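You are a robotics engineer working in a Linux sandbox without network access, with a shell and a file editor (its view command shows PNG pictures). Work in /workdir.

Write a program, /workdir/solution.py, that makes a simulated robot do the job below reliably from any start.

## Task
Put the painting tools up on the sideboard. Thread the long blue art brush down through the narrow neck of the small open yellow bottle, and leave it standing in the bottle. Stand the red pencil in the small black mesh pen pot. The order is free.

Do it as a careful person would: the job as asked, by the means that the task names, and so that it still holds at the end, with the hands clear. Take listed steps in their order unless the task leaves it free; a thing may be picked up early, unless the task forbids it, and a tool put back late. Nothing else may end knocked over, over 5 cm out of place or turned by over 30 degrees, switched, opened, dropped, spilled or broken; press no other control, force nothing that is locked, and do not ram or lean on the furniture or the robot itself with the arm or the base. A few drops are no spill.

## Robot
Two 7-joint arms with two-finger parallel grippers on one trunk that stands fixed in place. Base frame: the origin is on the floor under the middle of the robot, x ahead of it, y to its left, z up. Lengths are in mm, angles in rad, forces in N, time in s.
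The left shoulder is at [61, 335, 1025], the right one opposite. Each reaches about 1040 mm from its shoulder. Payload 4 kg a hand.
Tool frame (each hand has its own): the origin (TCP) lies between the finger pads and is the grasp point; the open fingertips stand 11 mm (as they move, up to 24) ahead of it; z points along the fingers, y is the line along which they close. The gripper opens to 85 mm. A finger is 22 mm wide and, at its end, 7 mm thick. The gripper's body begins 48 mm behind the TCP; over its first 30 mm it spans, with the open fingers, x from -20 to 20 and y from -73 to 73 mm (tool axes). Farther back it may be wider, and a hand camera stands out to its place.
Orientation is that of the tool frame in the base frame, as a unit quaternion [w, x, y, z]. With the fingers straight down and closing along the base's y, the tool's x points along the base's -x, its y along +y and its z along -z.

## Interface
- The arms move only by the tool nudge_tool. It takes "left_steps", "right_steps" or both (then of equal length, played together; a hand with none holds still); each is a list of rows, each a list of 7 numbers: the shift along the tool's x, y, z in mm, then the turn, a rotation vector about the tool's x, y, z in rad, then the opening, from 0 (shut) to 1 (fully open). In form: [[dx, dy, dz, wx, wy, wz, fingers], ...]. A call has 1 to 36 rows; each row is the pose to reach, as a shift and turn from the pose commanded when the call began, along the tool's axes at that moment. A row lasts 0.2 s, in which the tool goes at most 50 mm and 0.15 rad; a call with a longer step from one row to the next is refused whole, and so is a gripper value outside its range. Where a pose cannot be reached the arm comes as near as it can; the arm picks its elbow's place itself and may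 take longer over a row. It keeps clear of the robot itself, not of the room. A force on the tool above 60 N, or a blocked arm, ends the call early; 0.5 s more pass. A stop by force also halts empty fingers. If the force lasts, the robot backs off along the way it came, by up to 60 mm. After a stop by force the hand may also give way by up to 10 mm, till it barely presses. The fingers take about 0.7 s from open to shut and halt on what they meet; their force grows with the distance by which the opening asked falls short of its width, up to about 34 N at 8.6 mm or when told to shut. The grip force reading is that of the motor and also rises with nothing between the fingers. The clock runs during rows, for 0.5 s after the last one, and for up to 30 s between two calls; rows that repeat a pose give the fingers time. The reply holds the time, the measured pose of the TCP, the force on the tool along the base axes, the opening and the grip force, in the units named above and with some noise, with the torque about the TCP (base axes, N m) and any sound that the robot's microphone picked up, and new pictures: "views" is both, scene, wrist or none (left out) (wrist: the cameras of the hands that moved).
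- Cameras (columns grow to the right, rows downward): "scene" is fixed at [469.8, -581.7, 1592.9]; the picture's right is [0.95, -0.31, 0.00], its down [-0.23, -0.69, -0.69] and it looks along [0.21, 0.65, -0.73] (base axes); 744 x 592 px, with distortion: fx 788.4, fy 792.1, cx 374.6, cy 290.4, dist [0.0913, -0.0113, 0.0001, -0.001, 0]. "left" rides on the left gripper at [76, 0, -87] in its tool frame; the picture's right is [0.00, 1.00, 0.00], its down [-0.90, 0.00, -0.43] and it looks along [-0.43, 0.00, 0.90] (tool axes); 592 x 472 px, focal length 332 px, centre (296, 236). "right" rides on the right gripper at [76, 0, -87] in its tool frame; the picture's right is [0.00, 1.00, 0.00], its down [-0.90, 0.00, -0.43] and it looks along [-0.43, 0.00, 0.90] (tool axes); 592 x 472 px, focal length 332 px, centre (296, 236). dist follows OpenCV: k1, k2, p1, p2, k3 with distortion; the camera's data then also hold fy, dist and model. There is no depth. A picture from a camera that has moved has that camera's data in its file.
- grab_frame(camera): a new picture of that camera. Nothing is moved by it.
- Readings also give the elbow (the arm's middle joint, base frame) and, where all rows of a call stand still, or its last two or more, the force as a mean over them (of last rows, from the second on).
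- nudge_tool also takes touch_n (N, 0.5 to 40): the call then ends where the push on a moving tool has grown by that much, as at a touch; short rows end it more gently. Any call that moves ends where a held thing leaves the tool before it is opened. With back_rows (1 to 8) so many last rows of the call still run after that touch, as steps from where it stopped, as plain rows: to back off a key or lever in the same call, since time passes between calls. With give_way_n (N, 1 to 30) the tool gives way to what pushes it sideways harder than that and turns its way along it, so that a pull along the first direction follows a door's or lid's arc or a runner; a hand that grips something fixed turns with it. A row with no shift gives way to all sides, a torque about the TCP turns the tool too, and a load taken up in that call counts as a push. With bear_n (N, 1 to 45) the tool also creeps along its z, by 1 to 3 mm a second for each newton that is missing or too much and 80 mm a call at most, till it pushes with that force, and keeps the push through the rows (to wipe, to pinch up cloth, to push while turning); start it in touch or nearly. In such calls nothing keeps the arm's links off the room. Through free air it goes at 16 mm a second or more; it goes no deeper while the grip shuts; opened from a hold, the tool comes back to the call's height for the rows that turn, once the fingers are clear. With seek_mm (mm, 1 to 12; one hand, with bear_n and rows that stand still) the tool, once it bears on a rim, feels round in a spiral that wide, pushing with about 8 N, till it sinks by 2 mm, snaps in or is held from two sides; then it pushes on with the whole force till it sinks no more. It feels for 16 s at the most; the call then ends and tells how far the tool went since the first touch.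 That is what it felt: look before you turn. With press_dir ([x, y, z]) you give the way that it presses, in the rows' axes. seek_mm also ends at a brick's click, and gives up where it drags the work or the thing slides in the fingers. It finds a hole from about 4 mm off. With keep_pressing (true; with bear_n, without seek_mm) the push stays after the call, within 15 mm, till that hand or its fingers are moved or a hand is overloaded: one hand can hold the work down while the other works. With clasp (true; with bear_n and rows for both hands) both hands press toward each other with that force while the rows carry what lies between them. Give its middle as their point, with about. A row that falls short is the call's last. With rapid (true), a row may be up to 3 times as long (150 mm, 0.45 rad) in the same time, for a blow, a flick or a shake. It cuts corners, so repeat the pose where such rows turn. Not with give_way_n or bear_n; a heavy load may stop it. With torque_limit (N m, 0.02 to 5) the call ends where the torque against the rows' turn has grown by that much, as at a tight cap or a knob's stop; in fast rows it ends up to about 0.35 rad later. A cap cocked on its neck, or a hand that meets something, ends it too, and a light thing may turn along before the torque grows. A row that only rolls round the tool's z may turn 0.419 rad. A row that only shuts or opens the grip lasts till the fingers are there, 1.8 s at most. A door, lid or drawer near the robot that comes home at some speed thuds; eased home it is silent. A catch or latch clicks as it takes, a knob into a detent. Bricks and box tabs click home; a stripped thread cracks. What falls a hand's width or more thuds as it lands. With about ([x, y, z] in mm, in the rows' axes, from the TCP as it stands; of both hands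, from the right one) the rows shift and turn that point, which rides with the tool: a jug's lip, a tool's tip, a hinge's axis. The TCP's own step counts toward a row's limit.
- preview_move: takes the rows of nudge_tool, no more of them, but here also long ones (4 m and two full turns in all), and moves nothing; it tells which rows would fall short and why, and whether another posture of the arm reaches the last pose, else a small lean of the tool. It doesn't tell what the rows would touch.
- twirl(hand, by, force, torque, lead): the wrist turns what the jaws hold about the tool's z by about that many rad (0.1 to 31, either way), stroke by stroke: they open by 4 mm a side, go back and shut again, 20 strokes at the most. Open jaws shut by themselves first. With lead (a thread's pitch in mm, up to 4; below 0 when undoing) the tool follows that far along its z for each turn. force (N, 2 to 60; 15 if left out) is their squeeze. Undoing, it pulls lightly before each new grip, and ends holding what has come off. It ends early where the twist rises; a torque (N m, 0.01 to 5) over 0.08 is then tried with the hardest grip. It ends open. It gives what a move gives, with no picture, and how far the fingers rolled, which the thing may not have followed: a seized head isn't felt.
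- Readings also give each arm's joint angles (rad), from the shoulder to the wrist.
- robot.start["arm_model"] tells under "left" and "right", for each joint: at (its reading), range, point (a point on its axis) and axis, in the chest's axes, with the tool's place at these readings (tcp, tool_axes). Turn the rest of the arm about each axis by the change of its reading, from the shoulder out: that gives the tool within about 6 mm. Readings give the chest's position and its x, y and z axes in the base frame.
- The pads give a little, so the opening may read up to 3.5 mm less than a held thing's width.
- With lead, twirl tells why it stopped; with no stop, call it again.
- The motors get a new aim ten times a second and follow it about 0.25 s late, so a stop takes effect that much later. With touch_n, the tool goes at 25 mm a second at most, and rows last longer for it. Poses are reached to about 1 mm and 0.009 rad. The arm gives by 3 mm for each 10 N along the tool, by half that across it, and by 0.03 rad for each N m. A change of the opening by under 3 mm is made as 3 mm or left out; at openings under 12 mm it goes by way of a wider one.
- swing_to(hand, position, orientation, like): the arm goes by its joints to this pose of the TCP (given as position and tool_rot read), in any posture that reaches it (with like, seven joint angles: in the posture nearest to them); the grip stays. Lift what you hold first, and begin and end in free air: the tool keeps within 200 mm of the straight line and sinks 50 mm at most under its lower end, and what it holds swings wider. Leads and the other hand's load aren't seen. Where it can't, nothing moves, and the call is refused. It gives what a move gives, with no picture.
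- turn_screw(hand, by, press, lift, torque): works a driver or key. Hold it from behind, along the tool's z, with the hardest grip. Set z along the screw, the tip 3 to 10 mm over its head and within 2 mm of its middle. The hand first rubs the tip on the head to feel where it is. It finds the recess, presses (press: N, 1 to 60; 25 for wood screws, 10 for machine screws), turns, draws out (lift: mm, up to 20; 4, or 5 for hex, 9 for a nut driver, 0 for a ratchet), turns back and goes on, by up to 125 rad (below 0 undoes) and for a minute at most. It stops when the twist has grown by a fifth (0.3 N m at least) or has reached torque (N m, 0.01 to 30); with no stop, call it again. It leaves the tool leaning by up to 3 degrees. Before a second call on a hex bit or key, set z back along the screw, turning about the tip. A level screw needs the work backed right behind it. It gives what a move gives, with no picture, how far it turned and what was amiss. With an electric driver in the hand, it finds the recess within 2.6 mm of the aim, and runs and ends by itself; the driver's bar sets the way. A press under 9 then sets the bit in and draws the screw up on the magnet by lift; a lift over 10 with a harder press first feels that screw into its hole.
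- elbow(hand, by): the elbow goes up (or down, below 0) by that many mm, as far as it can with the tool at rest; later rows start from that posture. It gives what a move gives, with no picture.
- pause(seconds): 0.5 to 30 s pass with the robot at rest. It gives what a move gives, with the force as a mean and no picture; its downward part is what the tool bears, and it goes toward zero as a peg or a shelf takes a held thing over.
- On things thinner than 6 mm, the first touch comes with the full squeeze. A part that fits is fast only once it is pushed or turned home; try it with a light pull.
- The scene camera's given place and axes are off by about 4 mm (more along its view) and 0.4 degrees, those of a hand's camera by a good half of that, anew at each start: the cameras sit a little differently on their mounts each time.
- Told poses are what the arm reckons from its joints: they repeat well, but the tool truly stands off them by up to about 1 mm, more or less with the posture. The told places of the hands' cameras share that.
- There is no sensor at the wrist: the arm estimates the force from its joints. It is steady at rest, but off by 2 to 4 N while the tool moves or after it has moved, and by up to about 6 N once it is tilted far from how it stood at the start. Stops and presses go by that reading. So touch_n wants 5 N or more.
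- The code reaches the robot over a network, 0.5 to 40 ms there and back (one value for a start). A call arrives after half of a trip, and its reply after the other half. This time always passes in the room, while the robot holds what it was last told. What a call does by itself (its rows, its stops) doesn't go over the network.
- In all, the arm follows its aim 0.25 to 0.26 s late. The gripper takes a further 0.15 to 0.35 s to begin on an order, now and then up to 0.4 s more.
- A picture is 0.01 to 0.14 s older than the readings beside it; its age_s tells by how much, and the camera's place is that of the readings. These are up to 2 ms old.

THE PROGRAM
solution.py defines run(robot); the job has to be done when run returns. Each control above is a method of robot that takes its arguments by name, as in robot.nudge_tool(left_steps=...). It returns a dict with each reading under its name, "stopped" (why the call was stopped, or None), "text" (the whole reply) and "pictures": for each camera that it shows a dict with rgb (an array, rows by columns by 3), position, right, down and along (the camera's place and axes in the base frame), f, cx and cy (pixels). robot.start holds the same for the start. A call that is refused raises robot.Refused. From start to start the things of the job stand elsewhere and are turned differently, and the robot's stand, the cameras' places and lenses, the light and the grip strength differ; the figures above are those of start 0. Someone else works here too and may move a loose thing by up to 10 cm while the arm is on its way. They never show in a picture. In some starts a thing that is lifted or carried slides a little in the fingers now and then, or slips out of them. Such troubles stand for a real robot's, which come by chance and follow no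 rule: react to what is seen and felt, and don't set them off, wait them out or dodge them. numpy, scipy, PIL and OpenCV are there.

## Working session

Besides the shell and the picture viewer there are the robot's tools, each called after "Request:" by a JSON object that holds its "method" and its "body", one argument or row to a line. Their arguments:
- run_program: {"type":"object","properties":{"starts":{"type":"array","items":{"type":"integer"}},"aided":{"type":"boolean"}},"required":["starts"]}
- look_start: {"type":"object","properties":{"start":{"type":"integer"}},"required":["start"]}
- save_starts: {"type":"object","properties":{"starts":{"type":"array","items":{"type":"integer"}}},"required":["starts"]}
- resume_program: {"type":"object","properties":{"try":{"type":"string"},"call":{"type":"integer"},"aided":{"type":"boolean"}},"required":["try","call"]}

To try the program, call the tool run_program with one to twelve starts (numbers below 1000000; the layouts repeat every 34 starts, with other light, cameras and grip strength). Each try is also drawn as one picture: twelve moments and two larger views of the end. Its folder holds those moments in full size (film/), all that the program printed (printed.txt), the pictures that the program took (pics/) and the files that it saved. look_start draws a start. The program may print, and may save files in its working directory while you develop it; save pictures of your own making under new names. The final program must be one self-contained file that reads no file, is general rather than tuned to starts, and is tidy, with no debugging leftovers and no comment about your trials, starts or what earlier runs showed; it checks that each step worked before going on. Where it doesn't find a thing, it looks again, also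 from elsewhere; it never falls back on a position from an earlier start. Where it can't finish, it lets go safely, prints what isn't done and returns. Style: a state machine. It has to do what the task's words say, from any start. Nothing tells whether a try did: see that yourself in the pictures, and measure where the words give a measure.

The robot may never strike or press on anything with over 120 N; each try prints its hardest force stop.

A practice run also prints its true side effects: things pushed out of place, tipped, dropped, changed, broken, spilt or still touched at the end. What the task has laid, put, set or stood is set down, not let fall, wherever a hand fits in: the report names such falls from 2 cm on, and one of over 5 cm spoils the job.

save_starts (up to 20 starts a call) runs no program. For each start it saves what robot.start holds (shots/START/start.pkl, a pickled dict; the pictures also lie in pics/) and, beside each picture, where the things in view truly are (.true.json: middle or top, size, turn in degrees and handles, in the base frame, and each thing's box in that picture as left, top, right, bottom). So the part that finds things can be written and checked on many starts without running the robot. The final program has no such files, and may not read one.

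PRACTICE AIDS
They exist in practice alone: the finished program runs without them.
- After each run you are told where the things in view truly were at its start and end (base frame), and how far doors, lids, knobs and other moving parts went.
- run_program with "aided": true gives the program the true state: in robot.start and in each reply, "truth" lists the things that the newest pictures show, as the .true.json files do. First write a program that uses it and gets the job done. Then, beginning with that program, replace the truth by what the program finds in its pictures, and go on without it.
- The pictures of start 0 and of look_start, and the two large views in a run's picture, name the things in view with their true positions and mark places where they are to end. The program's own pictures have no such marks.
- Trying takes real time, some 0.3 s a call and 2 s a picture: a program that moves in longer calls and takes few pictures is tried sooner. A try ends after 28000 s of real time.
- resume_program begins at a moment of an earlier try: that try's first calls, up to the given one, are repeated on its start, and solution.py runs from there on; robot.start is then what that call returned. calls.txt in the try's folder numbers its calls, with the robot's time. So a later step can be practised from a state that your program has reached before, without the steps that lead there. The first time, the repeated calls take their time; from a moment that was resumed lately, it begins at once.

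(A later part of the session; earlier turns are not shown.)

```bash
cd /workdir && cat dev/p0_head.py dev/p1_see.py
```

```text
"""Stand the red pencil in the mesh pen pot and the blue art brush in the yellow bottle.

For each of the two, one hand pinches the lying rod from above, turns it upright and lowers
it to the vessel's floor, while the other hand's camera measures rod and rim from two sides.
Lengths are in mm, angles in rad, places in the base frame unless they are called tool axes.
"""
from contextlib import suppress
from dataclasses import dataclass, replace
from itertools import islice, product
from typing import Callable

import cv2
import numpy as np
from scipy.optimize import least_squares
from scipy.spatial.transform import Rotation

X, Y, Z = np.eye(3)
TOP = 800.0                                   # height of the sideboard; each grasp feels for it
AREA = ((450.0, 1050.0), (-700.0, 700.0))     # the part of the room that is searched, x and y


def unit(v):
    return v / np.linalg.norm(v)


def heading(yaw):
    return np.array([np.cos(yaw), np.sin(yaw), 0.0])


def ramp(value, low, high):
    return np.clip((value - low) / (high - low), 0.0, 1.0)


def angle_between(a, b):
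    return float(np.arccos(np.clip(unit(a) @ unit(b), -1.0, 1.0)))


# ---------------------------------------------------------------- pictures

class View:
    """A picture with its camera, balanced so that the white furniture reads 1 in each colour."""

    def __init__(self, picture):
        self.place = np.array(picture["position"], float)
        self.axes = np.array([picture["right"], picture["down"], picture["along"]], float)
        self.focal = (picture["f"], picture.get("fy", picture["f"]))
        self.centre = (picture["cx"], picture["cy"])
        self.dist = np.array(picture.get("dist", np.zeros(5)), float)
        rgb = np.asarray(picture["rgb"], np.float32)
        level = rgb.mean(axis=2)
        white = np.median(rgb[level >= np.percentile(level, 65)], axis=0)
        r, g, b = cv2.split(cv2.GaussianBlur(rgb / np.maximum(white, 1.0), (0, 0), 0.6))
        self.light = (r + g + b) / 3
        self.blue = b - r
        self.red = r - g - 1.2 * np.maximum(g - b, 0)
        self.yellow = (ramp((g - b) / (g + 0.15), 0.07, 0.17)
                       * ramp((r - g) / (r + 0.15), 0.27, 0.19)).astype(np.float32)
        self.rims = {}          # vessel: where this picture shows the middle of its rim

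    def sample(self, channel, points):
        """The channel's values at a 2-D array of points; NaN where they are out of view."""
        x, y, depth = np.moveaxis((points - self.place) @ self.axes.T, -1, 0)
        x, y = x / np.maximum(depth, 1.0), y / np.maximum(depth, 1.0)
        k1, k2, p1, p2, k3 = self.dist
        r2 = np.minimum(x * x + y * y, 3.0)
        gain = 1 + r2 * (k1 + r2 * (k2 + r2 * k3))
        u = self.centre[0] + self.focal[0] * (x * gain + 2 * p1 * x * y + p2 * (r2 + 2 * x * x))
        v = self.centre[1] + self.focal[1] * (y * gain + p1 * (r2 + 2 * y * y) + 2 * p2 * x * y)
        u, v = (np.where(depth > 1.0, np.clip(w - 0.5, -9, 9999), -9).astype(np.float32)
                for w in (u, v))
        return cv2.remap(getattr(self, channel), u, v, cv2.INTER_LINEAR,
                         borderMode=cv2.BORDER_CONSTANT, borderValue=float("nan"))


def lattice(origin, axis_a, span_a, axis_b, span_b, step=1.0):
    """A grid of points in a plane: rows go along axis_a, columns along axis_b."""
    a, b = (np.arange(low, high + step / 2, step) for low, high in (span_a, span_b))
    return origin + a[:, None, None] * axis_a + b[None, :, None] * axis_b


def bare_top(views):
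    """A function that tells how far points on the sideboard are from its edges and its things."""
    grid = lattice(TOP * Z, X, AREA[0], Y, AREA[1], 2.0)
    bare = np.zeros(grid.shape[:2], bool)
    for view in views:
        light, blue = (np.nan_to_num(view.sample(channel, grid)) for channel in ("light", "blue"))
        edges = cv2.morphologyEx(light, cv2.MORPH_GRADIENT, np.ones((4, 4), np.uint8))
        bare |= (light > 0.55) & (edges < 0.1) & (np.abs(blue) < 0.1)
    distance = 2.0 * cv2.distanceTransform(bare.astype(np.uint8), cv2.DIST_L2, 3)

    def clearance(points):
        cells = np.clip((points - grid[0, 0])[:, :2] / 2.0, 0, np.array(bare.shape) - 1).astype(int)
        return float(distance[cells[:, 0], cells[:, 1]].min())

    return clearance


# ---------------------------------------------------------------- vessels

def ring(radius, height, degrees):
    """Probe points round a vessel: (away from the camera, sideways, above the sideboard)."""
    a = np.radians(degrees)
    return np.stack([radius * np.cos(a), radius * np.sin(a), np.full(len(a), height)], axis=1)


def probe(view, channel, places, *rings):
    """The channel's values at the rings' points, one row for each supposed place."""
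    points = np.vstack(rings)
    away = (places - view.place) * (1, 1, 0)
    away /= np.maximum(np.linalg.norm(away, axis=1, keepdims=True), 1e-6)
    frames = np.stack([away, np.cross(Z, away), np.broadcast_to(Z, away.shape)], axis=1)
    return view.sample(channel, places[:, None, :] + points @ frames)


ROUND = np.arange(0, 360, 15)


def bottle_likeness(view, places):
    """A yellow body of the right outline, with a dark opening on top."""
    body = [ring(19, z, [130, 180, 230]) for z in (12, 28, 44, 60)]
    beside = [ring(29, z, [90, 270]) for z in (10, 35, 60)]
    beside += [ring(30, 0, [150, 180, 210]), ring(25, 94, [-40, 0, 40])]
    outline = (np.nan_to_num(probe(view, "yellow", places, *body)).mean(axis=1)
               - np.nan_to_num(probe(view, "yellow", places, *beside)).mean(axis=1))
    opening = probe(view, "light", places, ring(6, 94, ROUND[::3])).mean(axis=1)
    wall = np.nan_to_num(probe(view, "light", places, *body)).mean(axis=1) + 1e-3
    neck = probe(view, "light", places, ring(14.5, 85, np.arange(110, 251, 20))).mean(axis=1)
    lip = np.percentile(probe(view, "light", places, ring(14, 94, ROUND)), 30, axis=1)
    return np.nan_to_num(outline * ramp(opening / wall, 0.95, 0.7)
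                         * ramp(np.minimum(neck, lip) / wall, 0.5, 0.75))


def pot_likeness(view, places):
    """A black rim over a black floor, with half open mesh between and light all round."""
    beside = [ring(50, z, [90, 270]) for z in (5, 50, 95)]
    beside += [ring(50, 0, [140, 180, 220]), ring(50, 98, [-40, 0, 40])]
    around = np.nan_to_num(probe(view, "light", places, *beside))
    ground = np.maximum(np.percentile(around, 70, axis=1, keepdims=True), 0.4)

    def dark(*rings):
        return np.nan_to_num(ramp(probe(view, "light", places, *rings) / ground, 0.65, 0.4)).mean(1)

    floor = dark(ring(12, 4, ROUND[::6]), ring(31, 4, ROUND[::2]))
    mesh = dark(ring(26, 98, ROUND[:4]), ring(26, 98, ROUND[-3:]))
    return (floor * dark(ring(38.5, 96, ROUND)) * ramp(mesh, 1.0, 0.85)
            - ramp(around / ground, 0.65, 0.4).mean(axis=1))


@dataclass(frozen=True)
class Vessel:
    name: str
    radius: float
    height: float
    floor: float            # height of the floor inside
    bore: float             # radius of the opening
    shows: float            # how far below the rim a rod inside can be seen
    perch: float            # a rod's foot is set this far from the middle,
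    lean: float             # and it meets the rim on that side at this angle
    likeness: Callable
    hint: Callable          # cheap test of where the likeness is worth working out
    rim: tuple              # (radius, height, weight) of the light and dark rings at the rim

    @property
    def depth(self):
        return self.height - self.floor


BOTTLE = Vessel("yellow bottle", 21.0, 94.0, 4.0, 12.0, 0.0, 0.0, 0.06, bottle_likeness,
                lambda view, at: view.sample("yellow", at + 25 * Z) > 0.4,
                ((10.6, 94.0, -1.0), (13.3, 94.0, 1.0)))
POT = Vessel("pen pot", 41.0, 98.0, 5.0, 36.0, 40.0, 14.0, 0.17, pot_likeness,
             lambda view, at: view.sample("light", at + 4 * Z) < 0.4,
             ((30.0, 95.0, 0.5), (38.5, 95.0, -1.0), (46.0, 95.0, 0.5)))


def find_vessel(view, vessel, near=None, within=160.0):
    """The middle of the vessel's rim and how well the picture fits it (0 to 1), or None."""
    if near is None:
        grid = lattice(TOP * Z, X, AREA[0], Y, AREA[1], 3.0)
    else:
        grid = lattice(np.append(near[:2], TOP), X, (-within, within), Y, (-within, within), 2.0)
    places = grid[vessel.hint(view, grid)]
    if not len(places):
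        return None
    scores = np.concatenate([vessel.likeness(view, part)
                             for part in np.array_split(places, len(places) // 8000 + 1)])
    if scores.max() < 0.55:
        return None
    fine = lattice(places[scores.argmax()], X, (-12, 12), Y, (-12, 12), 0.3).reshape(-1, 3)
    contrast = sum(weight * probe(view, "light", fine, ring(radius, height, ROUND)).mean(axis=1)
                   for radius, height, weight in vessel.rim)
    if np.isnan(contrast).all():
        return None
    return fine[np.nanargmax(contrast)] + vessel.height * Z, float(scores.max())


# ---------------------------------------------------------------- rods

@dataclass(frozen=True)
class Rod:
    name: str
    length: float
    paint: str              # the View channel that shows it
    pattern: tuple          # (mm from the butt, amount of paint colour there)
    bare: tuple             # unpainted length at the butt and at the tip
    firm: tuple             # from where to where, in mm from the butt, it can be pinched
    feet: tuple             # the ends that it may stand on, the better first: 0 butt, 1 tip


BRUSH = Rod("art brush", 225.0, "blue",
            ((-1, 0), (0, 0.25), (130, 1), (162, 0.9), (164, 0), (194, 0), (196, -0.9),
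             (206, -1), (225, -0.2), (226, 0)), (0.0, 62.0), (45.0, 185.0), (0,))
PENCIL = Rod("pencil", 172.0, "red",
             ((-1, 0), (1, 0.7), (9, 0.7), (11, 0), (22, 0), (24, 1), (157, 1), (160, 0)),
             (0.0, 14.0), (12.0, 152.0), (1, 0))


def thin_paint(view, rod, grid):
    """The rod's colour on a grid of 1 mm, less all patches that are too broad for a rod."""
    paint = np.maximum(np.nan_to_num(view.sample(rod.paint, grid)), 0)
    paint = cv2.GaussianBlur(paint, (0, 0), 0.8)
    return cv2.morphologyEx(paint, cv2.MORPH_TOPHAT, np.ones((19, 19), np.uint8))


def strokes(view, rod, grid):
    """Straight strokes of the rod's colour on the grid, each as (middle, direction)."""
    paint = thin_paint(view, rod, grid)
    count, labels = cv2.connectedComponents((paint > 0.07).astype(np.uint8))
    points, weights, labels = grid[labels > 0], paint[labels > 0] - 0.06, labels[labels > 0]

    def fit(chosen):
        middle = np.average(points[chosen], axis=0, weights=weights[chosen])
        spread, axes = np.linalg.eigh(np.cov(points[chosen].T, aweights=weights[chosen]))
        return middle, axes[:, 2], np.sqrt(np.abs(spread))

    found = []
    for label in np.flatnonzero(np.bincount(labels, minlength=count) >= 60):
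        middle, along, spread = fit(labels == label)
        if spread[2] < max(6.0, 2.5 * spread[1]):
            continue
        for _ in range(3):
            offset = points - middle
            chosen = ((np.linalg.norm(np.cross(offset, along), axis=1) < 7.0)
                      & (np.abs(offset @ along) < 0.6 * rod.length))
            if chosen.sum() < 30:
                break
            middle, along, _ = fit(chosen)
        found.append((middle, along))
    return found


@dataclass
class Lying:
    """A rod on the sideboard."""
    ends: np.ndarray        # butt and tip
    fit: float              # near 1 where all of it shows

    def moved_from(self, other):
        return float(np.linalg.norm(self.ends - other.ends, axis=1).max())

    def beside(self, points):
        """How far the farthest of the points is from the rod's line."""
        along = unit(self.ends[1] - self.ends[0])
        return float(np.linalg.norm(np.cross(points - self.ends[0], along), axis=1).max())

    def balls(self):
        """Balls (x, y, z, radius) along the rod."""
        return np.column_stack([np.linspace(*self.ends, 16), np.full(16, 4.0)])


def find_lying(view, rod):
    """The stroke on the sideboard that has the rod's pattern of colours, or None."""
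    reach = 1.3 * rod.length
    pattern = np.interp(np.arange(-25, rod.length + 25), *zip(*rod.pattern)).astype(np.float32)
    best = None
    for middle, line in strokes(view, rod, lattice((TOP + 4) * Z, X, AREA[0], Y, AREA[1])):
        for along in (line, -line):
            band = lattice(middle, along, (-reach, reach), np.cross(Z, along), (-11, 11))
            paint = np.nan_to_num(view.sample(rod.paint, band))
            sides = np.stack([paint[:, :3].mean(axis=1), paint[:, -3:].mean(axis=1)])
            ground = np.take_along_axis(sides, np.abs(sides).argmin(axis=0)[None], 0)[0]
            profile = (paint[:, 5:-5].mean(axis=1) - ground).astype(np.float32)
            match = cv2.matchTemplate(profile[None], pattern[None], cv2.TM_CCOEFF_NORMED)[0]
            butt = middle + (match.argmax() + 25 - reach) * along
            if match.max() > (best.fit if best else 0.6):
                best = Lying(np.array([butt, butt + rod.length * along]), float(match.max()))
    return best


def sight_stroke(view, rod, anchor, toward, gate):
    """The stroke that runs from about the anchor toward a direction, as seen in one view:
    the normal of its plane through the camera and the ray to where its paint ends, or None."""
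    sight = unit(anchor - view.place)
    side = unit(np.cross(sight, toward))
    ahead = unit(toward - (toward @ side) * side)
    best, longest = None, 20
    for middle, along in strokes(view, rod, lattice(anchor, ahead, (10, 200), side, (-130, 130))):
        along = along * np.sign(along @ ahead)
        root = middle + ((anchor - middle) @ along) * along
        if np.linalg.norm(root - anchor) > gate or along @ ahead < 0.5:
            continue
        band = lattice(root, along, (0, rod.length), np.cross(np.cross(ahead, side), along), (-20, 20))
        profile = thin_paint(view, rod, band)[:, 17:24].max(axis=1)
        painted = np.flatnonzero(profile > max(0.07, 0.33 * np.percentile(profile, 90)))
        if len(painted) > longest:
            runs = np.split(painted, np.flatnonzero(np.diff(painted) > 20) + 1)
            end = root + max(runs, key=len)[-1] * along
            best = unit(np.cross(root - view.place, along)), unit(end - view.place)
            longest = len(painted)
    return best


def nearest_point(lines):
    """The point nearest to some lines (point, direction), and its greatest distance from them."""
    across = [np.eye(3) - np.outer(way, way) for _, way in lines]
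    point = np.linalg.pinv(sum(across)) @ sum(m @ at for m, (at, _) in zip(across, lines))
    return point, max(np.linalg.norm(m @ (point - at)) for m, (at, _) in zip(across, lines))


def find_raised(views, rod, anchor, toward, gate):
    """From two views, where a raised rod's paint ends and its direction to there, or None."""
    sights = [sight_stroke(view, rod, anchor, toward, gate) for view in views]
    if any(sight is None for sight in sights):
        return None
    along = np.cross(sights[0][0], sights[1][0])
    if np.linalg.norm(along) < 0.2:
        return None
    end, miss = nearest_point([(view.place, ray) for view, (_, ray) in zip(views, sights)])
    return (end, unit(along) * np.sign(along @ toward)) if miss < 5.0 else None




def standing_fit(views, rod, vessel, needed):
    """How well (0 to 1) so many of the views agree that the rod has its foot on the vessel's
    floor and leans on its rim. Every such pose is tried, with either end down."""
    views = [view for view in views if vessel in view.rims]
    if len(views) < needed:
        return 0.0
    inner = vessel.radius - 4.0
    feet = lattice(-vessel.depth * Z, X, (-inner, inner), Y, (-inner, inner), 3.0).reshape(-1, 3)
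    feet = feet[np.linalg.norm(feet[:, :2], axis=1) <= inner, None]
    ups = ring(vessel.bore - 4.0, 0.0, np.arange(0, 360, 7.5)) - feet
    ups /= np.linalg.norm(ups, axis=2, keepdims=True)
    along = np.arange(vessel.depth - vessel.shows + 4.0, rod.length + 30.0, 4.0)
    points = (feet[:, :, None] + along[:, None] * ups[:, :, None]).reshape(-1, len(along), 3)
    shown = np.array([view.sample(rod.paint, view.rims[vessel] + points) > 0.08 for view in views])
    best = 0.0
    for from_butt in (along, rod.length - along):
        painted = np.interp(from_butt, *zip(*rod.pattern)) > 0.2
        beyond = np.abs(along - along[painted][-1] - 22.0) < 12.0
        fits = shown[..., painted].mean(axis=2) - shown[..., beyond].mean(axis=2)
        best = max(best, np.sort(fits, axis=0)[-needed].max())
    return float(best)
```

```bash
cd /workdir && cat dev/p2_arm.py
```

```text
# ---------------------------------------------------------------- hands

PINCH = np.array([0.0, 0.0, 20.0])      # where a rod taken off a flat top sits, in tool axes
CAMERA = np.array([76.0, 0.0, -87.0])   # the hand's camera, in tool axes
OPEN, AJAR, SHUT = 85.0, 34.0, 0.0


class Setback(Exception):
    """A step did not turn out as it should."""


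def rotation(vector):
    return Rotation.from_rotvec(vector).as_matrix()


def wrap(angle):
    return (angle + np.pi) % (2 * np.pi) - np.pi


class Pose:
    """A tool pose. Its yaw counts whole turns, so that paths wind the wrist the right way."""

    def __init__(self, place, axes, yaw_near):
        self.place, self.axes = np.asarray(place, float), axes
        self.yaw = yaw_near + wrap(np.arctan2(axes[0, 1], -axes[1, 1]) - yaw_near)

    @classmethod
    def aimed(cls, yaw, pitch, local, point):
        """Fingers raised by pitch from straight down toward yaw, with the camera on their upper
        side and with the tool's point `local` at `point`."""
        axes = rotation(yaw * Z) @ rotation(-pitch * Y) @ np.diag([1.0, -1.0, -1.0])
        return cls(point - axes @ local, axes, yaw)

    def at(self, local):
        return self.place + local @ self.axes.T

    def local(self, point):
        return (point - self.place) @ self.axes

    def shifted(self, by):
        return Pose(self.place + by, self.axes, self.yaw)

    def turned(self, by, about):
        axes = rotation(by) @ self.axes
        return Pose(self.at(about) - axes @ about, axes, self.yaw + by[2])

    def turn_to(self, other):
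        return Rotation.from_matrix(self.axes.T @ other.axes).as_rotvec()

    def way_to(self, goal, about=PINCH, step=35.0, turn_step=0.12):
        """Even steps to the goal, in which the tool's point `about` goes straight."""
        spin = goal.yaw - self.yaw
        tilt = self.turned(spin * Z, about).turn_to(goal)
        shift = goal.at(about) - self.at(about)
        turn = abs(spin) + np.linalg.norm(tilt)
        length = np.linalg.norm(shift) + turn * np.linalg.norm(about)
        count = int(np.ceil(max(length / step, turn / turn_step, 1)))
        way = []
        for part in np.arange(1, count + 1) / count:
            axes = rotation(part * spin * Z) @ self.axes @ rotation(part * tilt)
            way.append(Pose(self.at(about) + part * shift - axes @ about, axes, self.yaw + part * spin))
        return way

    def route(self, goals, about=PINCH, step=35.0, turn_step=0.2):
        """The steps through several goals, for trying a way out beforehand."""
        legs = zip([self, *goals[:-1]], goals)
        return [pose for a, b in legs for pose in a.way_to(b, about, step, turn_step)]

    def hull(self, width):
        """Balls (x, y, z, radius) that cover hand and wrist at this opening."""
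        balls = [(0, 0, -75, 40), (0, 0, -115, 44), (0, 0, -160, 48), (0, 0, -210, 48),
                 (0, 0, -260, 50), (0, 0, -310, 55), (-43, 0, -100, 31), (78, 0, -97, 32),
                 (55, 0, -155, 35)]
        for side in (-1, 1):
            balls += [(0, side * (width / 2), 10, 12), (0, side * (width / 2 + 18), -22, 17),
                      (0, side * (width / 4 + 36), -45, 18), (0, side * 53, -70, 19)]
        balls = np.array(balls, float)
        return np.column_stack([self.at(balls[:, :3]), balls[:, 3]])


def room(balls, posts):
    """The least gap between balls and upright cylinders (middle of the top, radius)."""
    gaps = [np.hypot(np.maximum(np.linalg.norm(balls[:, :2] - top[:2], axis=1) - radius, 0),
                     np.maximum(balls[:, 2] - top[2], 0)) - balls[:, 3] for top, radius in posts]
    return float(np.min(gaps)) if gaps else np.inf


def gap(balls, others):
    apart = np.linalg.norm(balls[:, None, :3] - others[None, :, :3], axis=2)
    return float((apart - balls[:, None, 3] - others[None, :, 3]).min())


class Hand:
    """One arm with its gripper and camera."""

    def __init__(self, robot, name):
        self.robot, self.name = robot, name
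        self.side = 1.0 if name == "left" else -1.0
        self.model = {key: np.array(value) for key, value in robot.start["arm_model"][name].items()}
        self.chest = np.array(robot.start["chest position"])
        shoulder, elbow, wrist = self.model["point"][1::2]
        self.shoulder = self.chest + shoulder
        self.reach = np.linalg.norm(elbow - shoulder) + np.linalg.norm(wrist - elbow) - 12.0
        self.wrist = -np.linalg.norm(self.model["tcp"] - wrist) * Z
        self.asked = OPEN
        self.read(robot.start, self.bearing(robot.start[name + "_position"])
                  + self.model["axis"][6, 2] * self.model["at"][6])

    def read(self, reply, yaw_near):
        w, x, y, z = reply[self.name + "_tool_rot"]
        axes = Rotation.from_quat([x, y, z, w]).as_matrix()
        self.pose = Pose(reply[self.name + "_position"], axes, yaw_near)
        self.width = reply[self.name + "_opening"]
        self.joints = np.array(reply[self.name + "_joint angles"])

    @property
    def holding(self):
        return self.asked == SHUT and 3.0 < self.width < 14.0

    def bearing(self, point):
        return float(np.arctan2(point[1] - self.shoulder[1], point[0] - self.shoulder[0]))

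    def reaches(self, pose):
        return np.linalg.norm(pose.at(self.wrist) - self.shoulder) <= self.reach

    def eased(self, pose):
        """The pose, leant about the pinch toward the shoulder as far as the arm's length needs."""
        if self.reaches(pose):
            return pose
        axis = pose.axes.T @ np.cross(heading(self.bearing(pose.place)), Z)
        turns = np.outer(np.arange(0.02, 0.8, 0.02), pose.axes @ unit(axis * (0.25, 1.0, 0.0)))
        wrists = pose.at(PINCH) + rotation(turns) @ pose.axes @ (self.wrist - PINCH)
        excess = np.maximum(np.linalg.norm(wrists - self.shoulder, axis=1) - self.reach, 0.0)
        return pose.turned(turns[excess.argmin()], PINCH)

    def pose_at(self, joints):
        model = self.model
        place, axes = model["tcp"], model["tool_axes"].T
        for joint in reversed(range(7)):
            turn = rotation((joints[joint] - model["at"][joint]) * model["axis"][joint])
            place, axes = model["point"][joint] + turn @ (place - model["point"][joint]), turn @ axes
        return Pose(self.chest + place, axes, 0.0)

    def posture(self, pose):
        """Joint angles for the pose with the elbow up and the wrist unwound, or None."""
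        def misfit(joints):
            reached = self.pose_at(joints)
            return [*(reached.place - pose.place) / 200.0, *reached.turn_to(pose), 0.2 * joints[2]]

        guess = [self.model["axis"][0, 2] * self.bearing(pose.at(self.wrist)), 0.5, 0.0, 1.9, 0.0,
                 1.0 if pose.axes[2, 2] < -0.75 else -1.0, 0.0]
        low, high = self.model["range"].T
        result = least_squares(misfit, np.clip(guess, low + 0.25, high - 0.25),
                               bounds=(low + 0.2, high - 0.2))
        return result.x if result.cost < 3e-4 else None

    def rows(self, poses):
        """The poses as rows for this hand; their turns run on past half a turn."""
        rows, last = [], np.zeros(3)
        for pose in poses:
            turn = self.pose.turn_to(pose)
            if np.linalg.norm(turn - last) > np.pi:
                turn -= 2 * np.pi * unit(turn)
            rows.append([*self.pose.local(pose.place).tolist(), *turn.tolist(), self.asked / OPEN])
            last = turn
        return {self.name + "_steps": rows}

    def can_follow(self, goals):
        try:
            route = self.pose.route(goals, step=90.0, turn_step=0.5)
            reply = self.robot.preview_move(**self.rows(route))
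        except self.robot.Refused:
            return False
        return "would fall short" not in reply["text"]

    def call(self, control, **arguments):
        """Runs one control; tells whether something stopped it."""
        held = self.holding
        try:
            reply = control(**arguments)
        except self.robot.Refused as refusal:
            raise Setback(f"the {self.name} arm refused a move: {refusal}") from refusal
        self.read(reply, self.pose.yaw)
        if held and not self.holding:
            raise Setback("it left the fingers")
        return bool(reply["stopped"])

    def play(self, poses, **options):
        return self.call(self.robot.nudge_tool, **self.rows(poses), **options)

    def raise_elbow(self):
        self.call(self.robot.elbow, hand=self.name, by=200.0)

    def swing(self, goal):
        """A move of the empty hand by its joints, high above the things."""
        posture = self.posture(goal)
        if posture is None:
            raise Setback(f"the {self.name} arm does not reach there")
        x, y, z, w = Rotation.from_matrix(goal.axes).as_quat().tolist()
        stopped = self.call(self.robot.swing_to, hand=self.name, position=goal.place.tolist(),
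                            orientation=[w, x, y, z], like=posture.tolist())
        if stopped or np.linalg.norm(self.pose.place - goal.place) > 10.0:
            raise Setback(f"the {self.name} arm was stopped on its way")
        self.pose = Pose(self.pose.place, self.pose.axes, goal.yaw)

    def move(self, goal, about=PINCH, step=35.0):
        """A move through free air."""
        while True:
            way = self.pose.way_to(goal, about, step)
            part = way[:22]
            if self.play(part + part[-1:]):
                raise Setback(f"the {self.name} arm was stopped on its way")
            if (np.linalg.norm(self.pose.place - part[-1].place) > 10.0
                    or np.linalg.norm(self.pose.turn_to(part[-1])) > 0.08):
                raise Setback(f"the {self.name} arm fell short")
            if len(part) == len(way):
                return

    def travel(self, goal, posts, about=PINCH, load=()):
        """A move that goes over the posts where hand or load (points in tool axes) would meet them."""
        def free(pose):
            carried = [(*pose.at(point), 5.0) for point in load]
            return room(np.vstack([pose.hull(self.asked), *carried]), posts)

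        ways = [[goal]] + [[self.eased(end.shifted(max(height - end.at(about)[2], 0.0) * Z))
                            for end in (self.pose, goal)] + [goal]
                           for height in TOP + np.arange(150.0, 350.0, 45.0)]
        enough = min(free(self.pose), max(free(goal), 3.0), 18.0) - 3.0
        for way in ways:
            if all(free(pose) >= enough for pose in self.pose.route(way, about)):
                for pose in way:
                    self.move(pose, about)
                return
        raise Setback(f"the {self.name} arm has no free way")

    def feel(self, goal, step):
        """A slow move that ends at a touch; tells whether it did."""
        way = self.pose.way_to(goal, step=step)
        return any(self.play(way[i:i + 36], touch_n=6.0) for i in range(0, len(way), 36))

    def grip(self, width):
        self.asked = width
        self.play([self.pose] * 2)

    def rest(self):
        """Draws the empty hand back from the sideboard, to where its camera looks over it."""
        rest = Pose.aimed(-0.25 * self.side, 0.9, np.zeros(3),
                          np.array([510.0, 275.0 * self.side, TOP + 360.0]))
        if np.linalg.norm(self.pose.place - rest.place) < 10.0 and self.asked == OPEN:
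            return
        if self.pose.place[2] < TOP + 280.0:
            self.move(self.eased(self.pose.shifted((TOP + 300.0 - self.pose.place[2]) * Z)))
        if self.asked != OPEN:
            self.grip(OPEN)
        self.swing(rest)
```

```bash
cd /workdir && cat dev/p3_job.py
```

```text
# ---------------------------------------------------------------- the job

HOLD = 135.0            # from the foot to the pinch: the fingers then stay well above the rim
CLEAR = 35.0            # how high above the rims a rod is carried
SURE = 0.9              # the fit of a lying rod that shows whole


class Room:
    """The robot, and what its pictures have shown of the vessels."""

    def __init__(self, robot):
        self.robot = robot
        self.hands = [Hand(robot, "left"), Hand(robot, "right")]
        self.rims = {}          # vessel: middle of its rim
        self.filled = {}        # vessel: the rod that has been let go in it

    def other(self, hand):
        return self.hands[hand is self.hands[0]]

    def rest(self):
        for hand in sorted(self.hands, key=lambda hand: -hand.pose.place[2]):
            hand.rest()

    def view(self, camera):
        return View(self.robot.grab_frame(camera=camera)["pictures"][camera])

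    def look(self, *cameras):
        """Takes pictures and notes where they show the vessels; the nearest camera counts."""
        views = [self.view(camera) for camera in cameras]
        for vessel in (BOTTLE, POT):
            for view in views:
                found = find_vessel(view, vessel)
                if found and found[1] > 0.7:
                    view.rims[vessel] = found[0]
            seen = [view for view in views if vessel in view.rims]
            if seen:
                nearest = min(seen, key=lambda view: np.linalg.norm(view.rims[vessel] - view.place))
                self.rims[vessel] = nearest.rims[vessel]
        return views

    def walls(self):
        """The vessels as upright cylinders."""
        return [(rim, vessel.radius) for vessel, rim in self.rims.items()]

    def posts(self):
        """The vessels, and upright cylinders round the rods that stand in them."""
        return self.walls() + [(self.rims[vessel] + (rod.length - vessel.depth) * Z, 1.7 * vessel.bore)
                               for vessel, rod in self.filled.items()]

    def carry_height(self):
        return TOP + max(BOTTLE.height, POT.height) + CLEAR


@dataclass
class Grasp:
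    """A way to take a lying rod from above."""
    hand: Hand
    foot: int               # the end that will go down
    hold: float             # from that end to the pinch
    yaw: float              # about the hand's yaw, whole turns counted
    twist: float            # by how much the shutting fingers turn the rod
    pitch: float            # how the hand leans along the rod

    def line(self, lying):
        """The point that is pinched and the rod's direction from its foot."""
        up = unit(lying.ends[1 - self.foot] - lying.ends[self.foot])
        return lying.ends[self.foot] + self.hold * up, up

    def pose(self, lying):
        point, up = self.line(lying)
        yaw = self.yaw + wrap(np.arctan2(up[1], up[0]) + self.twist - self.yaw)
        return self.hand.eased(Pose.aimed(yaw, self.pitch, PINCH, point))

    def above(self, lying, height):
        return self.hand.eased(self.pose(lying).shifted(height * Z))

    def turned(self, lying, part=1.0):
        """The rod as it lies when the fingers have turned it."""
        point, _ = self.line(lying)
        return Lying(point + (lying.ends - point) @ rotation(part * self.twist * Z).T, lying.fit)

    def room(self, lying, posts):
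        return min(room(self.above(lying, height).hull(AJAR), posts) for height in (0.0, 40.0, 90.0))


class Job:
    """Puts one rod into one vessel. Each state is a method that returns the next, or None."""

    MAX_SETBACKS = 8
    MAX_STEPS = 100

    def __init__(self, world, rod, vessel):
        self.world, self.rod, self.vessel = world, rod, vessel
        self.lying = None       # the rod on the sideboard
        self.doubted = None     # where it lay when a close look last failed to confirm that
        self.grasp = None
        self.foot = None        # the held rod's foot, in tool axes
        self.up = None          # its direction from the foot, in tool axes
        self.yaw = None         # the way the hand points at the vessel
        self.eyes = None        # the two poses from which the other hand watches
        self.retries = 0        # setbacks since the rod was taken up
        self.done = False

    def run(self):
        state, setbacks = self.recheck if self.done else self.locate, 0
        for _ in range(self.MAX_STEPS):
            try:
                state = state()
            except Setback as setback:
                print(f"The {self.rod.name}: {setback}.")
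                state, setbacks = self.recover, setbacks + 1
            if state is None or setbacks > self.MAX_SETBACKS:
                break
        if state is not None:
            self.give_up()

    @property
    def hand(self):
        return self.grasp.hand

    @property
    def watcher(self):
        return self.world.other(self.hand)

    @property
    def holding(self):
        return self.grasp is not None and self.hand.holding

    @property
    def rim(self):
        return self.world.rims[self.vessel]

    # ---- finding

    def stands(self, views, needed=2):
        """Notes and tells whether the views show the rod standing in the vessel."""
        self.done = standing_fit(views, self.rod, self.vessel, needed) > 0.7
        if self.done:
            self.world.filled[self.vessel] = self.rod
        return self.done

    def lies(self, views, fit):
        """Notes where the views best show the rod lying; tells whether that will do."""
        seen = [lying for view in views if (lying := find_lying(view, self.rod))
                and room(lying.balls(), self.world.walls()) > -12.0]
        self.lying = max(seen, key=lambda lying: lying.fit, default=None)
        return self.lying is not None and self.lying.fit >= fit and self.vessel in self.world.rims

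    def locate(self):
        self.world.rest()
        views = self.world.look("scene", "left", "right")
        if self.stands(views):
            return None
        return self.approach if self.lies(views, SURE) else self.search

    def search(self):
        """Looks along the sideboard with each hand in turn."""
        views = self.world.look("scene")
        for hand in self.world.hands:
            for y, yaw in ((450.0, 0.0), (120.0, 0.0), (-50.0, -0.6)):
                hand.move(Pose.aimed(hand.side * yaw, 0.8, PINCH,
                                     np.array([610.0, hand.side * y, TOP + 300.0])))
                views += self.world.look(hand.name)
                if self.lies(views[-1:], SURE):
                    return self.approach
            hand.rest()
            if self.stands(views):
                return None
        if self.lies(views, 0.7):
            return self.approach
        raise Setback("cannot see " + (f"the {self.vessel.name}" if self.lying else "it"))

    # ---- picking up

    def grasps(self, lying, holds, twists=(0.0,), pitches=(0.0,)):
        """The grasps that the arms reach and that leave room round the hand, the best first."""
        rod, walls, posts, ranked = self.rod, self.world.walls(), self.world.posts(), []
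        for hand, foot, hold, twist, pitch in product(self.world.hands, (0, 1), holds, twists, pitches):
            if not rod.firm[0] <= (rod.length - hold if foot else hold) <= rod.firm[1]:
                continue
            grasp = Grasp(hand, foot, hold, 0.0, twist, pitch)
            point, up = grasp.line(lying)
            winding = wrap(np.arctan2(up[1], up[0]) + twist - hand.bearing(point))
            grasp.yaw = hand.bearing(point) + winding
            pose = grasp.pose(lying)
            tilt, roll = np.abs(pose.axes[2, :2])
            if tilt > 0.62 or roll > 0.15 or not hand.reaches(pose):
                continue
            if twist and min(room(grasp.turned(lying, part).balls(), walls) for part in (0.5, 1)) < 3.0:
                continue
            if (free := grasp.room(lying, posts)) > 4.0:
                up = unit((up @ pose.axes) * (1, 0, 1))
                cost = (8 * tilt + 16 * roll + 4 * abs(twist) + max(22 - free, 0) / 6
                        + abs(hold - HOLD) / 30 + 0.1 * abs(winding) + abs(hand.bearing(self.rim))
                        + (1.8 * rod.feet.index(foot) if self.usable(foot, hold, up) else 6.0))
                ranked.append((cost, grasp))
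                if abs(winding) > 2.8:
                    other_way = grasp.yaw - 2 * np.pi * np.sign(winding)
                    ranked.append((cost + 0.1, replace(grasp, yaw=other_way)))
        return sorted(ranked, key=lambda item: item[0])

    def choose_grasp(self):
        """A plain grasp if there is a good one, else the best of all that the arm can follow."""
        lying = self.lying
        ranked = [item for item in self.grasps(lying, (HOLD, HOLD - 12.0)) if item[0] < 4.0]
        for _ in range(2):
            for _, grasp in ranked[:12]:
                if grasp.hand.can_follow([grasp.above(lying, 130.0), grasp.pose(lying)]):
                    return grasp
            ranked = self.grasps(lying, np.arange(HOLD - 120.0, 220.0, 15.0),
                                 (0.0, -0.25, 0.25, -0.5, 0.5), (0.0, -0.3, 0.3, -0.55, 0.55))
        raise Setback("there is no way to take hold of it")

    def approach(self):
        """Hovers over the rod till two looks agree on where it lies."""
        for _ in range(4):
            self.grasp, before = self.choose_grasp(), self.lying
            self.watcher.rest()
            self.hand.asked = OPEN
            outlook = replace(self.grasp, hold=max(self.grasp.hold, self.rod.length - 100.0))
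            self.hand.travel(outlook.above(before, 130.0), self.world.posts())
            own, scene = self.world.look(self.hand.name, "scene")
            if self.lies([own], 0.8):
                if self.lying.moved_from(before) < 20.0:
                    return self.descend
            elif not self.lies([own, scene], 0.7):
                raise Setback("it is not where it was")
        raise Setback("it does not show clearly")

    def has_room(self):
        return self.grasp.room(self.lying, self.world.posts()) > 0.0

    def has_moved(self):
        """Takes a close look at the rod. A doubt that a look from above has settled is dropped."""
        before = self.lying
        seen = find_lying(self.world.look(self.hand.name, "scene")[0], self.rod)
        if seen and seen.fit >= SURE:
            if seen.moved_from(before) < 12.0:
                self.lying = seen
                return False
        elif seen and seen.beside(before.ends) < 8.0 and seen.moved_from(before) < CLEAR:
            return False
        doubted, self.doubted = self.doubted, before
        return doubted is None or doubted.moved_from(before) > 10.0

    def descend(self):
        """Comes down round the rod, with a look at it on the way."""
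        if not self.has_room():
            return self.approach
        self.hand.asked = AJAR
        self.hand.travel(self.grasp.above(self.lying, 45.0), self.world.posts())
        if self.has_moved() or not self.has_room():
            self.back_off()
            return self.approach
        return self.pinch

    def pinch(self):
        """Feels for the top with the fingertips and shuts them just above it."""
        hand, pose = self.hand, self.grasp.pose(self.lying)
        hand.move(pose.shifted(12.0 * Z), step=15.0)
        corners = np.array([(x, y, 23.0) for x in (-10, 10) for y in (-AJAR / 2 - 5, AJAR / 2 + 5)])
        for _ in range(2):
            if not hand.feel(pose.shifted(-12.0 * Z), 1.2):
                raise Setback("the fingers felt no top")
            if hand.pose.at(corners)[:, 2].min() < TOP + 2.5:
                break
        else:
            raise Setback("the fingers came down on something")
        rise = 1.5 - abs(pose.axes[2, 1]) * (AJAR - 8.0) / 2
        hand.move(hand.pose.shifted(max(rise, 0.5) * Z))
        if self.has_moved():
            self.back_off(130.0)
            return self.approach
        hand.grip(SHUT)
        if not hand.holding:
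            raise Setback("the fingers shut on nothing that fits")
        return self.lift

    def lift(self):
        """Notes how the rod lies in the fingers and raises it above the rims."""
        hand, foot = self.hand, self.grasp.foot
        ends = hand.pose.local(self.grasp.turned(self.lying).ends) * (1, 0, 1)
        self.foot, self.up = ends[foot], unit(ends[1 - foot] - ends[foot])
        self.doubted, self.retries = None, 0
        self.world.filled.pop(self.vessel, None)
        hand.move(hand.eased(hand.pose.shifted(25.0 * Z)), step=10.0)
        self.rise()
        return self.carry if self.well_held() else self.lay_down

    # ---- the held rod

    def usable(self, foot, hold, up):
        """Whether a rod held so can reach the vessel's floor with the hand clear above the rim."""
        return foot in self.rod.feet and hold > self.vessel.depth + 16.0 and -0.55 < up[2] < 0.22

    def well_held(self):
        return self.usable(self.grasp.foot, (PINCH - self.foot) @ self.up, self.up)

    def convey(self, goal, about):
        """Moves the held rod past or over what stands on the sideboard."""
        load = self.foot + np.linspace(0.0, self.rod.length, 16)[:, None] * self.up
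        self.hand.travel(goal, self.world.posts(), about, load)

    def rise(self):
        """Goes straight up till fingers and foot are above the rims."""
        hand = self.hand
        height = self.world.carry_height() - hand.pose.at(np.array([self.foot, PINCH]))[:, 2].min()
        if height > 3.0:
            hand.move(hand.eased(hand.pose.shifted(height * Z)), step=20.0)

    def upright(self, foot_at, yaw, lean=0.0):
        """The pose in which the held rod stands on that point, leaning away from the hand."""
        pose = Pose.aimed(yaw, np.pi / 2, self.foot, foot_at)
        now, wanted = pose.axes @ self.up, np.cos(lean) * Z + np.sin(lean) * heading(yaw)
        axis = np.cross(now, wanted)
        axis *= angle_between(now, wanted) / max(np.linalg.norm(axis), 1e-9)
        return pose.turned(axis, self.foot)

    def perch(self, yaw):
        """The point of the vessel's floor on which the foot is to stand."""
        return self.rim - self.vessel.depth * Z + self.vessel.perch * heading(yaw)

    def standing_poses(self, yaw):
        """The hand's poses with the rod over the vessel, on its floor, and leant to its rim."""
        return [self.upright(np.append(self.rim[:2], self.world.carry_height()), yaw),
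                self.upright(self.perch(yaw), yaw),
                self.upright(self.perch(yaw), yaw, self.vessel.lean)]

    # ---- putting in

    def carry(self):
        """Turns the rod upright, in the arm's own plane, and brings its foot over the vessel."""
        hand = self.hand
        posts = [post for post in self.world.posts() if np.any(post[0][:2] != self.rim[:2])]
        self.watcher.rest()
        bearing = hand.bearing(self.rim)
        if hand.pose.axes[2, 2] < -0.7:
            turn = hand.bearing(hand.pose.place) - hand.pose.yaw
            if abs(turn) > 0.7:
                self.convey(hand.eased(hand.pose.turned(turn * Z, PINCH)), PINCH)
            hand.raise_elbow()
            self.convey(self.standing_poses(bearing)[0], self.foot)
        for inward in (0.3, 0.05, 0.55, -0.2, 0.8):
            self.yaw = bearing - hand.side * inward
            poses = self.standing_poses(self.yaw)
            if all(room(pose.hull(AJAR), posts) > 10.0 for pose in poses) and hand.can_follow(poses):
                self.convey(poses[0], self.foot)
                self.post_watcher()
                return self.align
        raise Setback(f"there is no way to bring it to the {self.vessel.name}")

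    def eye_pairs(self):
        """Pairs of poses from which the other hand sees the rim, clear of hand and vessels."""
        posts = self.world.posts()
        avoid = np.vstack([pose.hull(AJAR) for pose in self.standing_poses(self.yaw)])
        for (distance, dip), turns in product(((310.0, 0.58), (300.0, 0.8), (380.0, 0.8)),
                                              ((1.65, 0.95), (1.45, 0.85), (1.9, 1.25), (2.2, 1.55))):
            aim = CAMERA + distance * np.array([-np.sin(0.27), 0.0, np.cos(0.27)])
            eyes = [Pose.aimed(self.yaw + self.hand.side * turn, np.pi / 2 - dip + 0.27, aim,
                               self.rim + 35.0 * Z) for turn in turns]
            high = eyes[0].shifted(max(TOP + 290.0 - eyes[0].place[2], 0.0) * Z)
            balls = np.vstack([pose.hull(OPEN) for pose in high.route(eyes)])
            if (room(balls, posts) > 25.0 and gap(balls, avoid) > 25.0
                    and all(self.watcher.posture(pose) is not None for pose in (high, *eyes))):
                yield high, eyes

    def post_watcher(self):
        watcher = self.watcher
        for high, self.eyes in self.eye_pairs():
            watcher.swing(high)
            if watcher.can_follow(self.eyes):
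                return
        raise Setback(f"there is no place from which to watch the {self.vessel.name}")

    def watch(self):
        """Pictures from both eye poses, the newest last, and the rim that they agree on."""
        watcher, vessel = self.watcher, self.vessel
        self.eyes.sort(key=lambda eye: np.linalg.norm(eye.place - watcher.pose.place))
        watcher.raise_elbow()
        views = []
        for eye in self.eyes:
            if np.linalg.norm(eye.place - watcher.pose.place) > 5.0:
                watcher.move(eye, about=eye.local(self.rim) if views else PINCH)
            views.append(self.world.view(watcher.name))
            if found := find_vessel(views[-1], vessel, near=self.rim):
                views[-1].rims[vessel] = found[0]
        if all(view.rims for view in views):
            rim, miss = nearest_point([(view.place, unit(view.rims[vessel] - view.place))
                                       for view in views])
            if miss < 0.2 * vessel.bore and abs(rim[2] - TOP - vessel.height) < 12.0:
                return views, rim
        return views, None

    def sight_held(self, views):
        """Where the held rod's paint ends below the fingers and the way down the rod, or None."""
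        pose = self.hand.pose
        return find_raised(views, self.rod, pose.at(PINCH), -pose.axes @ self.up, 30.0)

    def align(self):
        """Measures rod and rim in the same pictures and sets the foot just over the opening."""
        hand = self.hand
        for _ in range(6):
            views, rim = self.watch()
            if rim is None:
                self.world.look("scene", self.watcher.name)
                rim, seen = self.rim, None
            else:
                self.world.rims[self.vessel], seen = rim, self.sight_held(views)
            if seen is not None:
                end, down = seen
                foot = end + self.rod.bare[self.grasp.foot] * down
                self.foot, self.up = hand.pose.local(foot), -down @ hand.pose.axes
                if not self.well_held():
                    return self.lay_down
            if np.linalg.norm((rim - hand.pose.at(PINCH))[:2]) > 45.0:
                self.rise()
                return self.carry
            if seen is None:
                continue
            error = foot - rim
            if (np.linalg.norm(error[:2]) < 0.13 * self.vessel.bore and error[2] < 25.0
                    and angle_between(down, -Z) < 0.03):
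                return self.enter
            hand.move(self.upright(rim + 18.0 * Z, self.yaw), about=self.foot, step=12.0)
        raise Setback(f"cannot line it up with the {self.vessel.name}")

    def enter(self):
        """Lowers the foot through the opening and checks that the rod runs through it."""
        if not self.hand.feel(self.upright(self.rim - 25.0 * Z, self.yaw), 3.0):
            views, rim = self.watch()
            seen = self.sight_held(views)
            if rim is not None and seen is not None:
                end, down = seen
                miss = end + down * (rim[2] - end[2]) / down[2] - rim
                if np.linalg.norm(miss) < 0.5 * self.vessel.bore and angle_between(down, -Z) < 0.08:
                    return self.lower
        self.rise()
        return self.align

    def lower(self):
        """Goes down till the foot is felt on the floor, with the vessel still round it."""
        hand, floor = self.hand, self.perch(self.yaw)
        touched = (hand.feel(self.upright(floor + 12.0 * Z, self.yaw), 4.0)
                   or hand.feel(self.upright(floor - 12.0 * Z, self.yaw), 1.0))
        if touched and hand.pose.at(self.foot)[2] < floor[2] + 30.0:
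            rim = self.watch()[1]
            if rim is None or np.linalg.norm((rim - self.rim)[:2]) < self.vessel.bore:
                return self.release
        self.rise()
        return self.align

    def release(self):
        """Leans the rod to the rim, lets go and draws back."""
        hand = self.hand
        leant = self.upright(hand.pose.at(self.foot) + Z, self.yaw, self.vessel.lean)
        hand.move(leant, about=self.foot, step=8.0)
        self.world.filled[self.vessel] = self.rod
        hand.grip(16.0)
        hand.grip(AJAR)
        self.back_off()
        return self.verify

    def verify(self):
        """Checks that the rod stands by itself, and draws both hands back."""
        if not self.stands(self.watch()[0]):
            raise Setback(f"it is not seen standing in the {self.vessel.name}")
        self.world.rest()
        return None

    def recheck(self):
        """Checks that the rod still stands, now that the hands are clear."""
        self.world.rest()
        return None if self.stands(self.world.look("scene", "left", "right"), 1) else self.search

    # ---- setbacks

    def beds(self, clearance):
        """Poses that lay the held rod on bare top, where it can be taken well; nearest first."""
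        hand, beds = self.hand, []
        pitch = np.clip(np.arctan2(self.up[2], self.up[0]), -0.4, 0.4)
        places = lattice((TOP + 4.0) * Z, X, (600, 760), Y, (-400, 400), 20.0).reshape(-1, 3)
        for place, yaw in product(places, np.arange(-4, 5) * np.pi / 4):
            if clearance(place[None]) < 45.0 or abs(yaw - hand.bearing(place)) > 3.3:
                continue
            offsets = (self.foot - PINCH) @ self.up + np.array([0.0, self.rod.length])
            ends = place + np.outer(offsets, heading(yaw))
            lying = Lying(ends[::-1] if self.grasp.foot else ends, 1.0)
            if clearance(lying.balls()[:, :3]) > 30.0:
                cost = np.linalg.norm(place - hand.pose.place) + 80.0 * abs(yaw - hand.pose.yaw)
                beds.append((cost, lying, Pose.aimed(yaw, pitch, PINCH, place)))
        for _, lying, pose in sorted(beds, key=lambda bed: bed[0]):
            if (angle_between(hand.eased(pose).axes[:, 2], pose.axes[:, 2]) < 0.05
                    and room(pose.hull(AJAR), self.world.posts()) > 25.0
                    and any(cost < 4.0 for cost, _ in self.grasps(lying, (HOLD,)))):
                yield pose

    def lay_down(self):
        """Puts the held rod back on the sideboard, to take it afresh."""
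        hand = self.hand
        self.rise()
        self.watcher.rest()
        for pose in islice(self.beds(bare_top(self.world.look("scene", self.watcher.name))), 8):
            above = hand.eased(pose.shifted((self.world.carry_height() - TOP) * Z))
            if hand.can_follow([above, pose]):
                self.convey(above, self.foot)
                self.set_down(pose.shifted(-12.0 * Z))
                return self.locate
        raise Setback("there is no place to lay it down")

    def set_down(self, goal):
        """Goes toward the goal till something bears the rod, lets go and comes up again."""
        hand = self.hand
        if hand.feel(goal, 2.5):
            hand.move(hand.pose.shifted(1.5 * Z))
        hand.grip(AJAR)
        self.back_off()

    def back_off(self, by=85.0):
        hand = self.hand
        hand.move(hand.eased(hand.pose.shifted(-by * hand.pose.axes[:, 2])), step=18.0)

    def recover(self):
        """Gets the hands clear and starts over from what they hold."""
        if self.holding:
            self.retries += 1
            self.rise()
            self.watcher.rest()
            self.world.look("scene", self.watcher.name)
            return self.carry if self.retries < 2 and self.well_held() else self.lay_down
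        if self.grasp and self.hand.asked != OPEN:
            self.hand.grip(AJAR)
            self.back_off()
        self.grasp = None
        return self.locate

    def give_up(self):
        """Sets down what is held and draws the hands back."""
        with suppress(Setback):
            if self.holding:
                self.lay_down()
        with suppress(Setback):
            if self.holding:
                self.set_down(self.hand.pose.shifted((TOP + 15.0 - self.hand.pose.place[2]) * Z))
        for hand in self.world.hands:
            with suppress(Setback):
                if not hand.holding:
                    hand.rest()


def run(robot):
    world = Room(robot)
    jobs = [Job(world, PENCIL, POT), Job(world, BRUSH, BOTTLE)]
    for job in jobs + jobs:         # the second round checks each job, or takes it up again
        job.run()
    for job in jobs:
        if job.done:
            print(f"Done: the {job.rod.name} stands in the {job.vessel.name}.")
        else:
            print(f"Not done: the {job.rod.name} does not stand in the {job.vessel.name}.")
```

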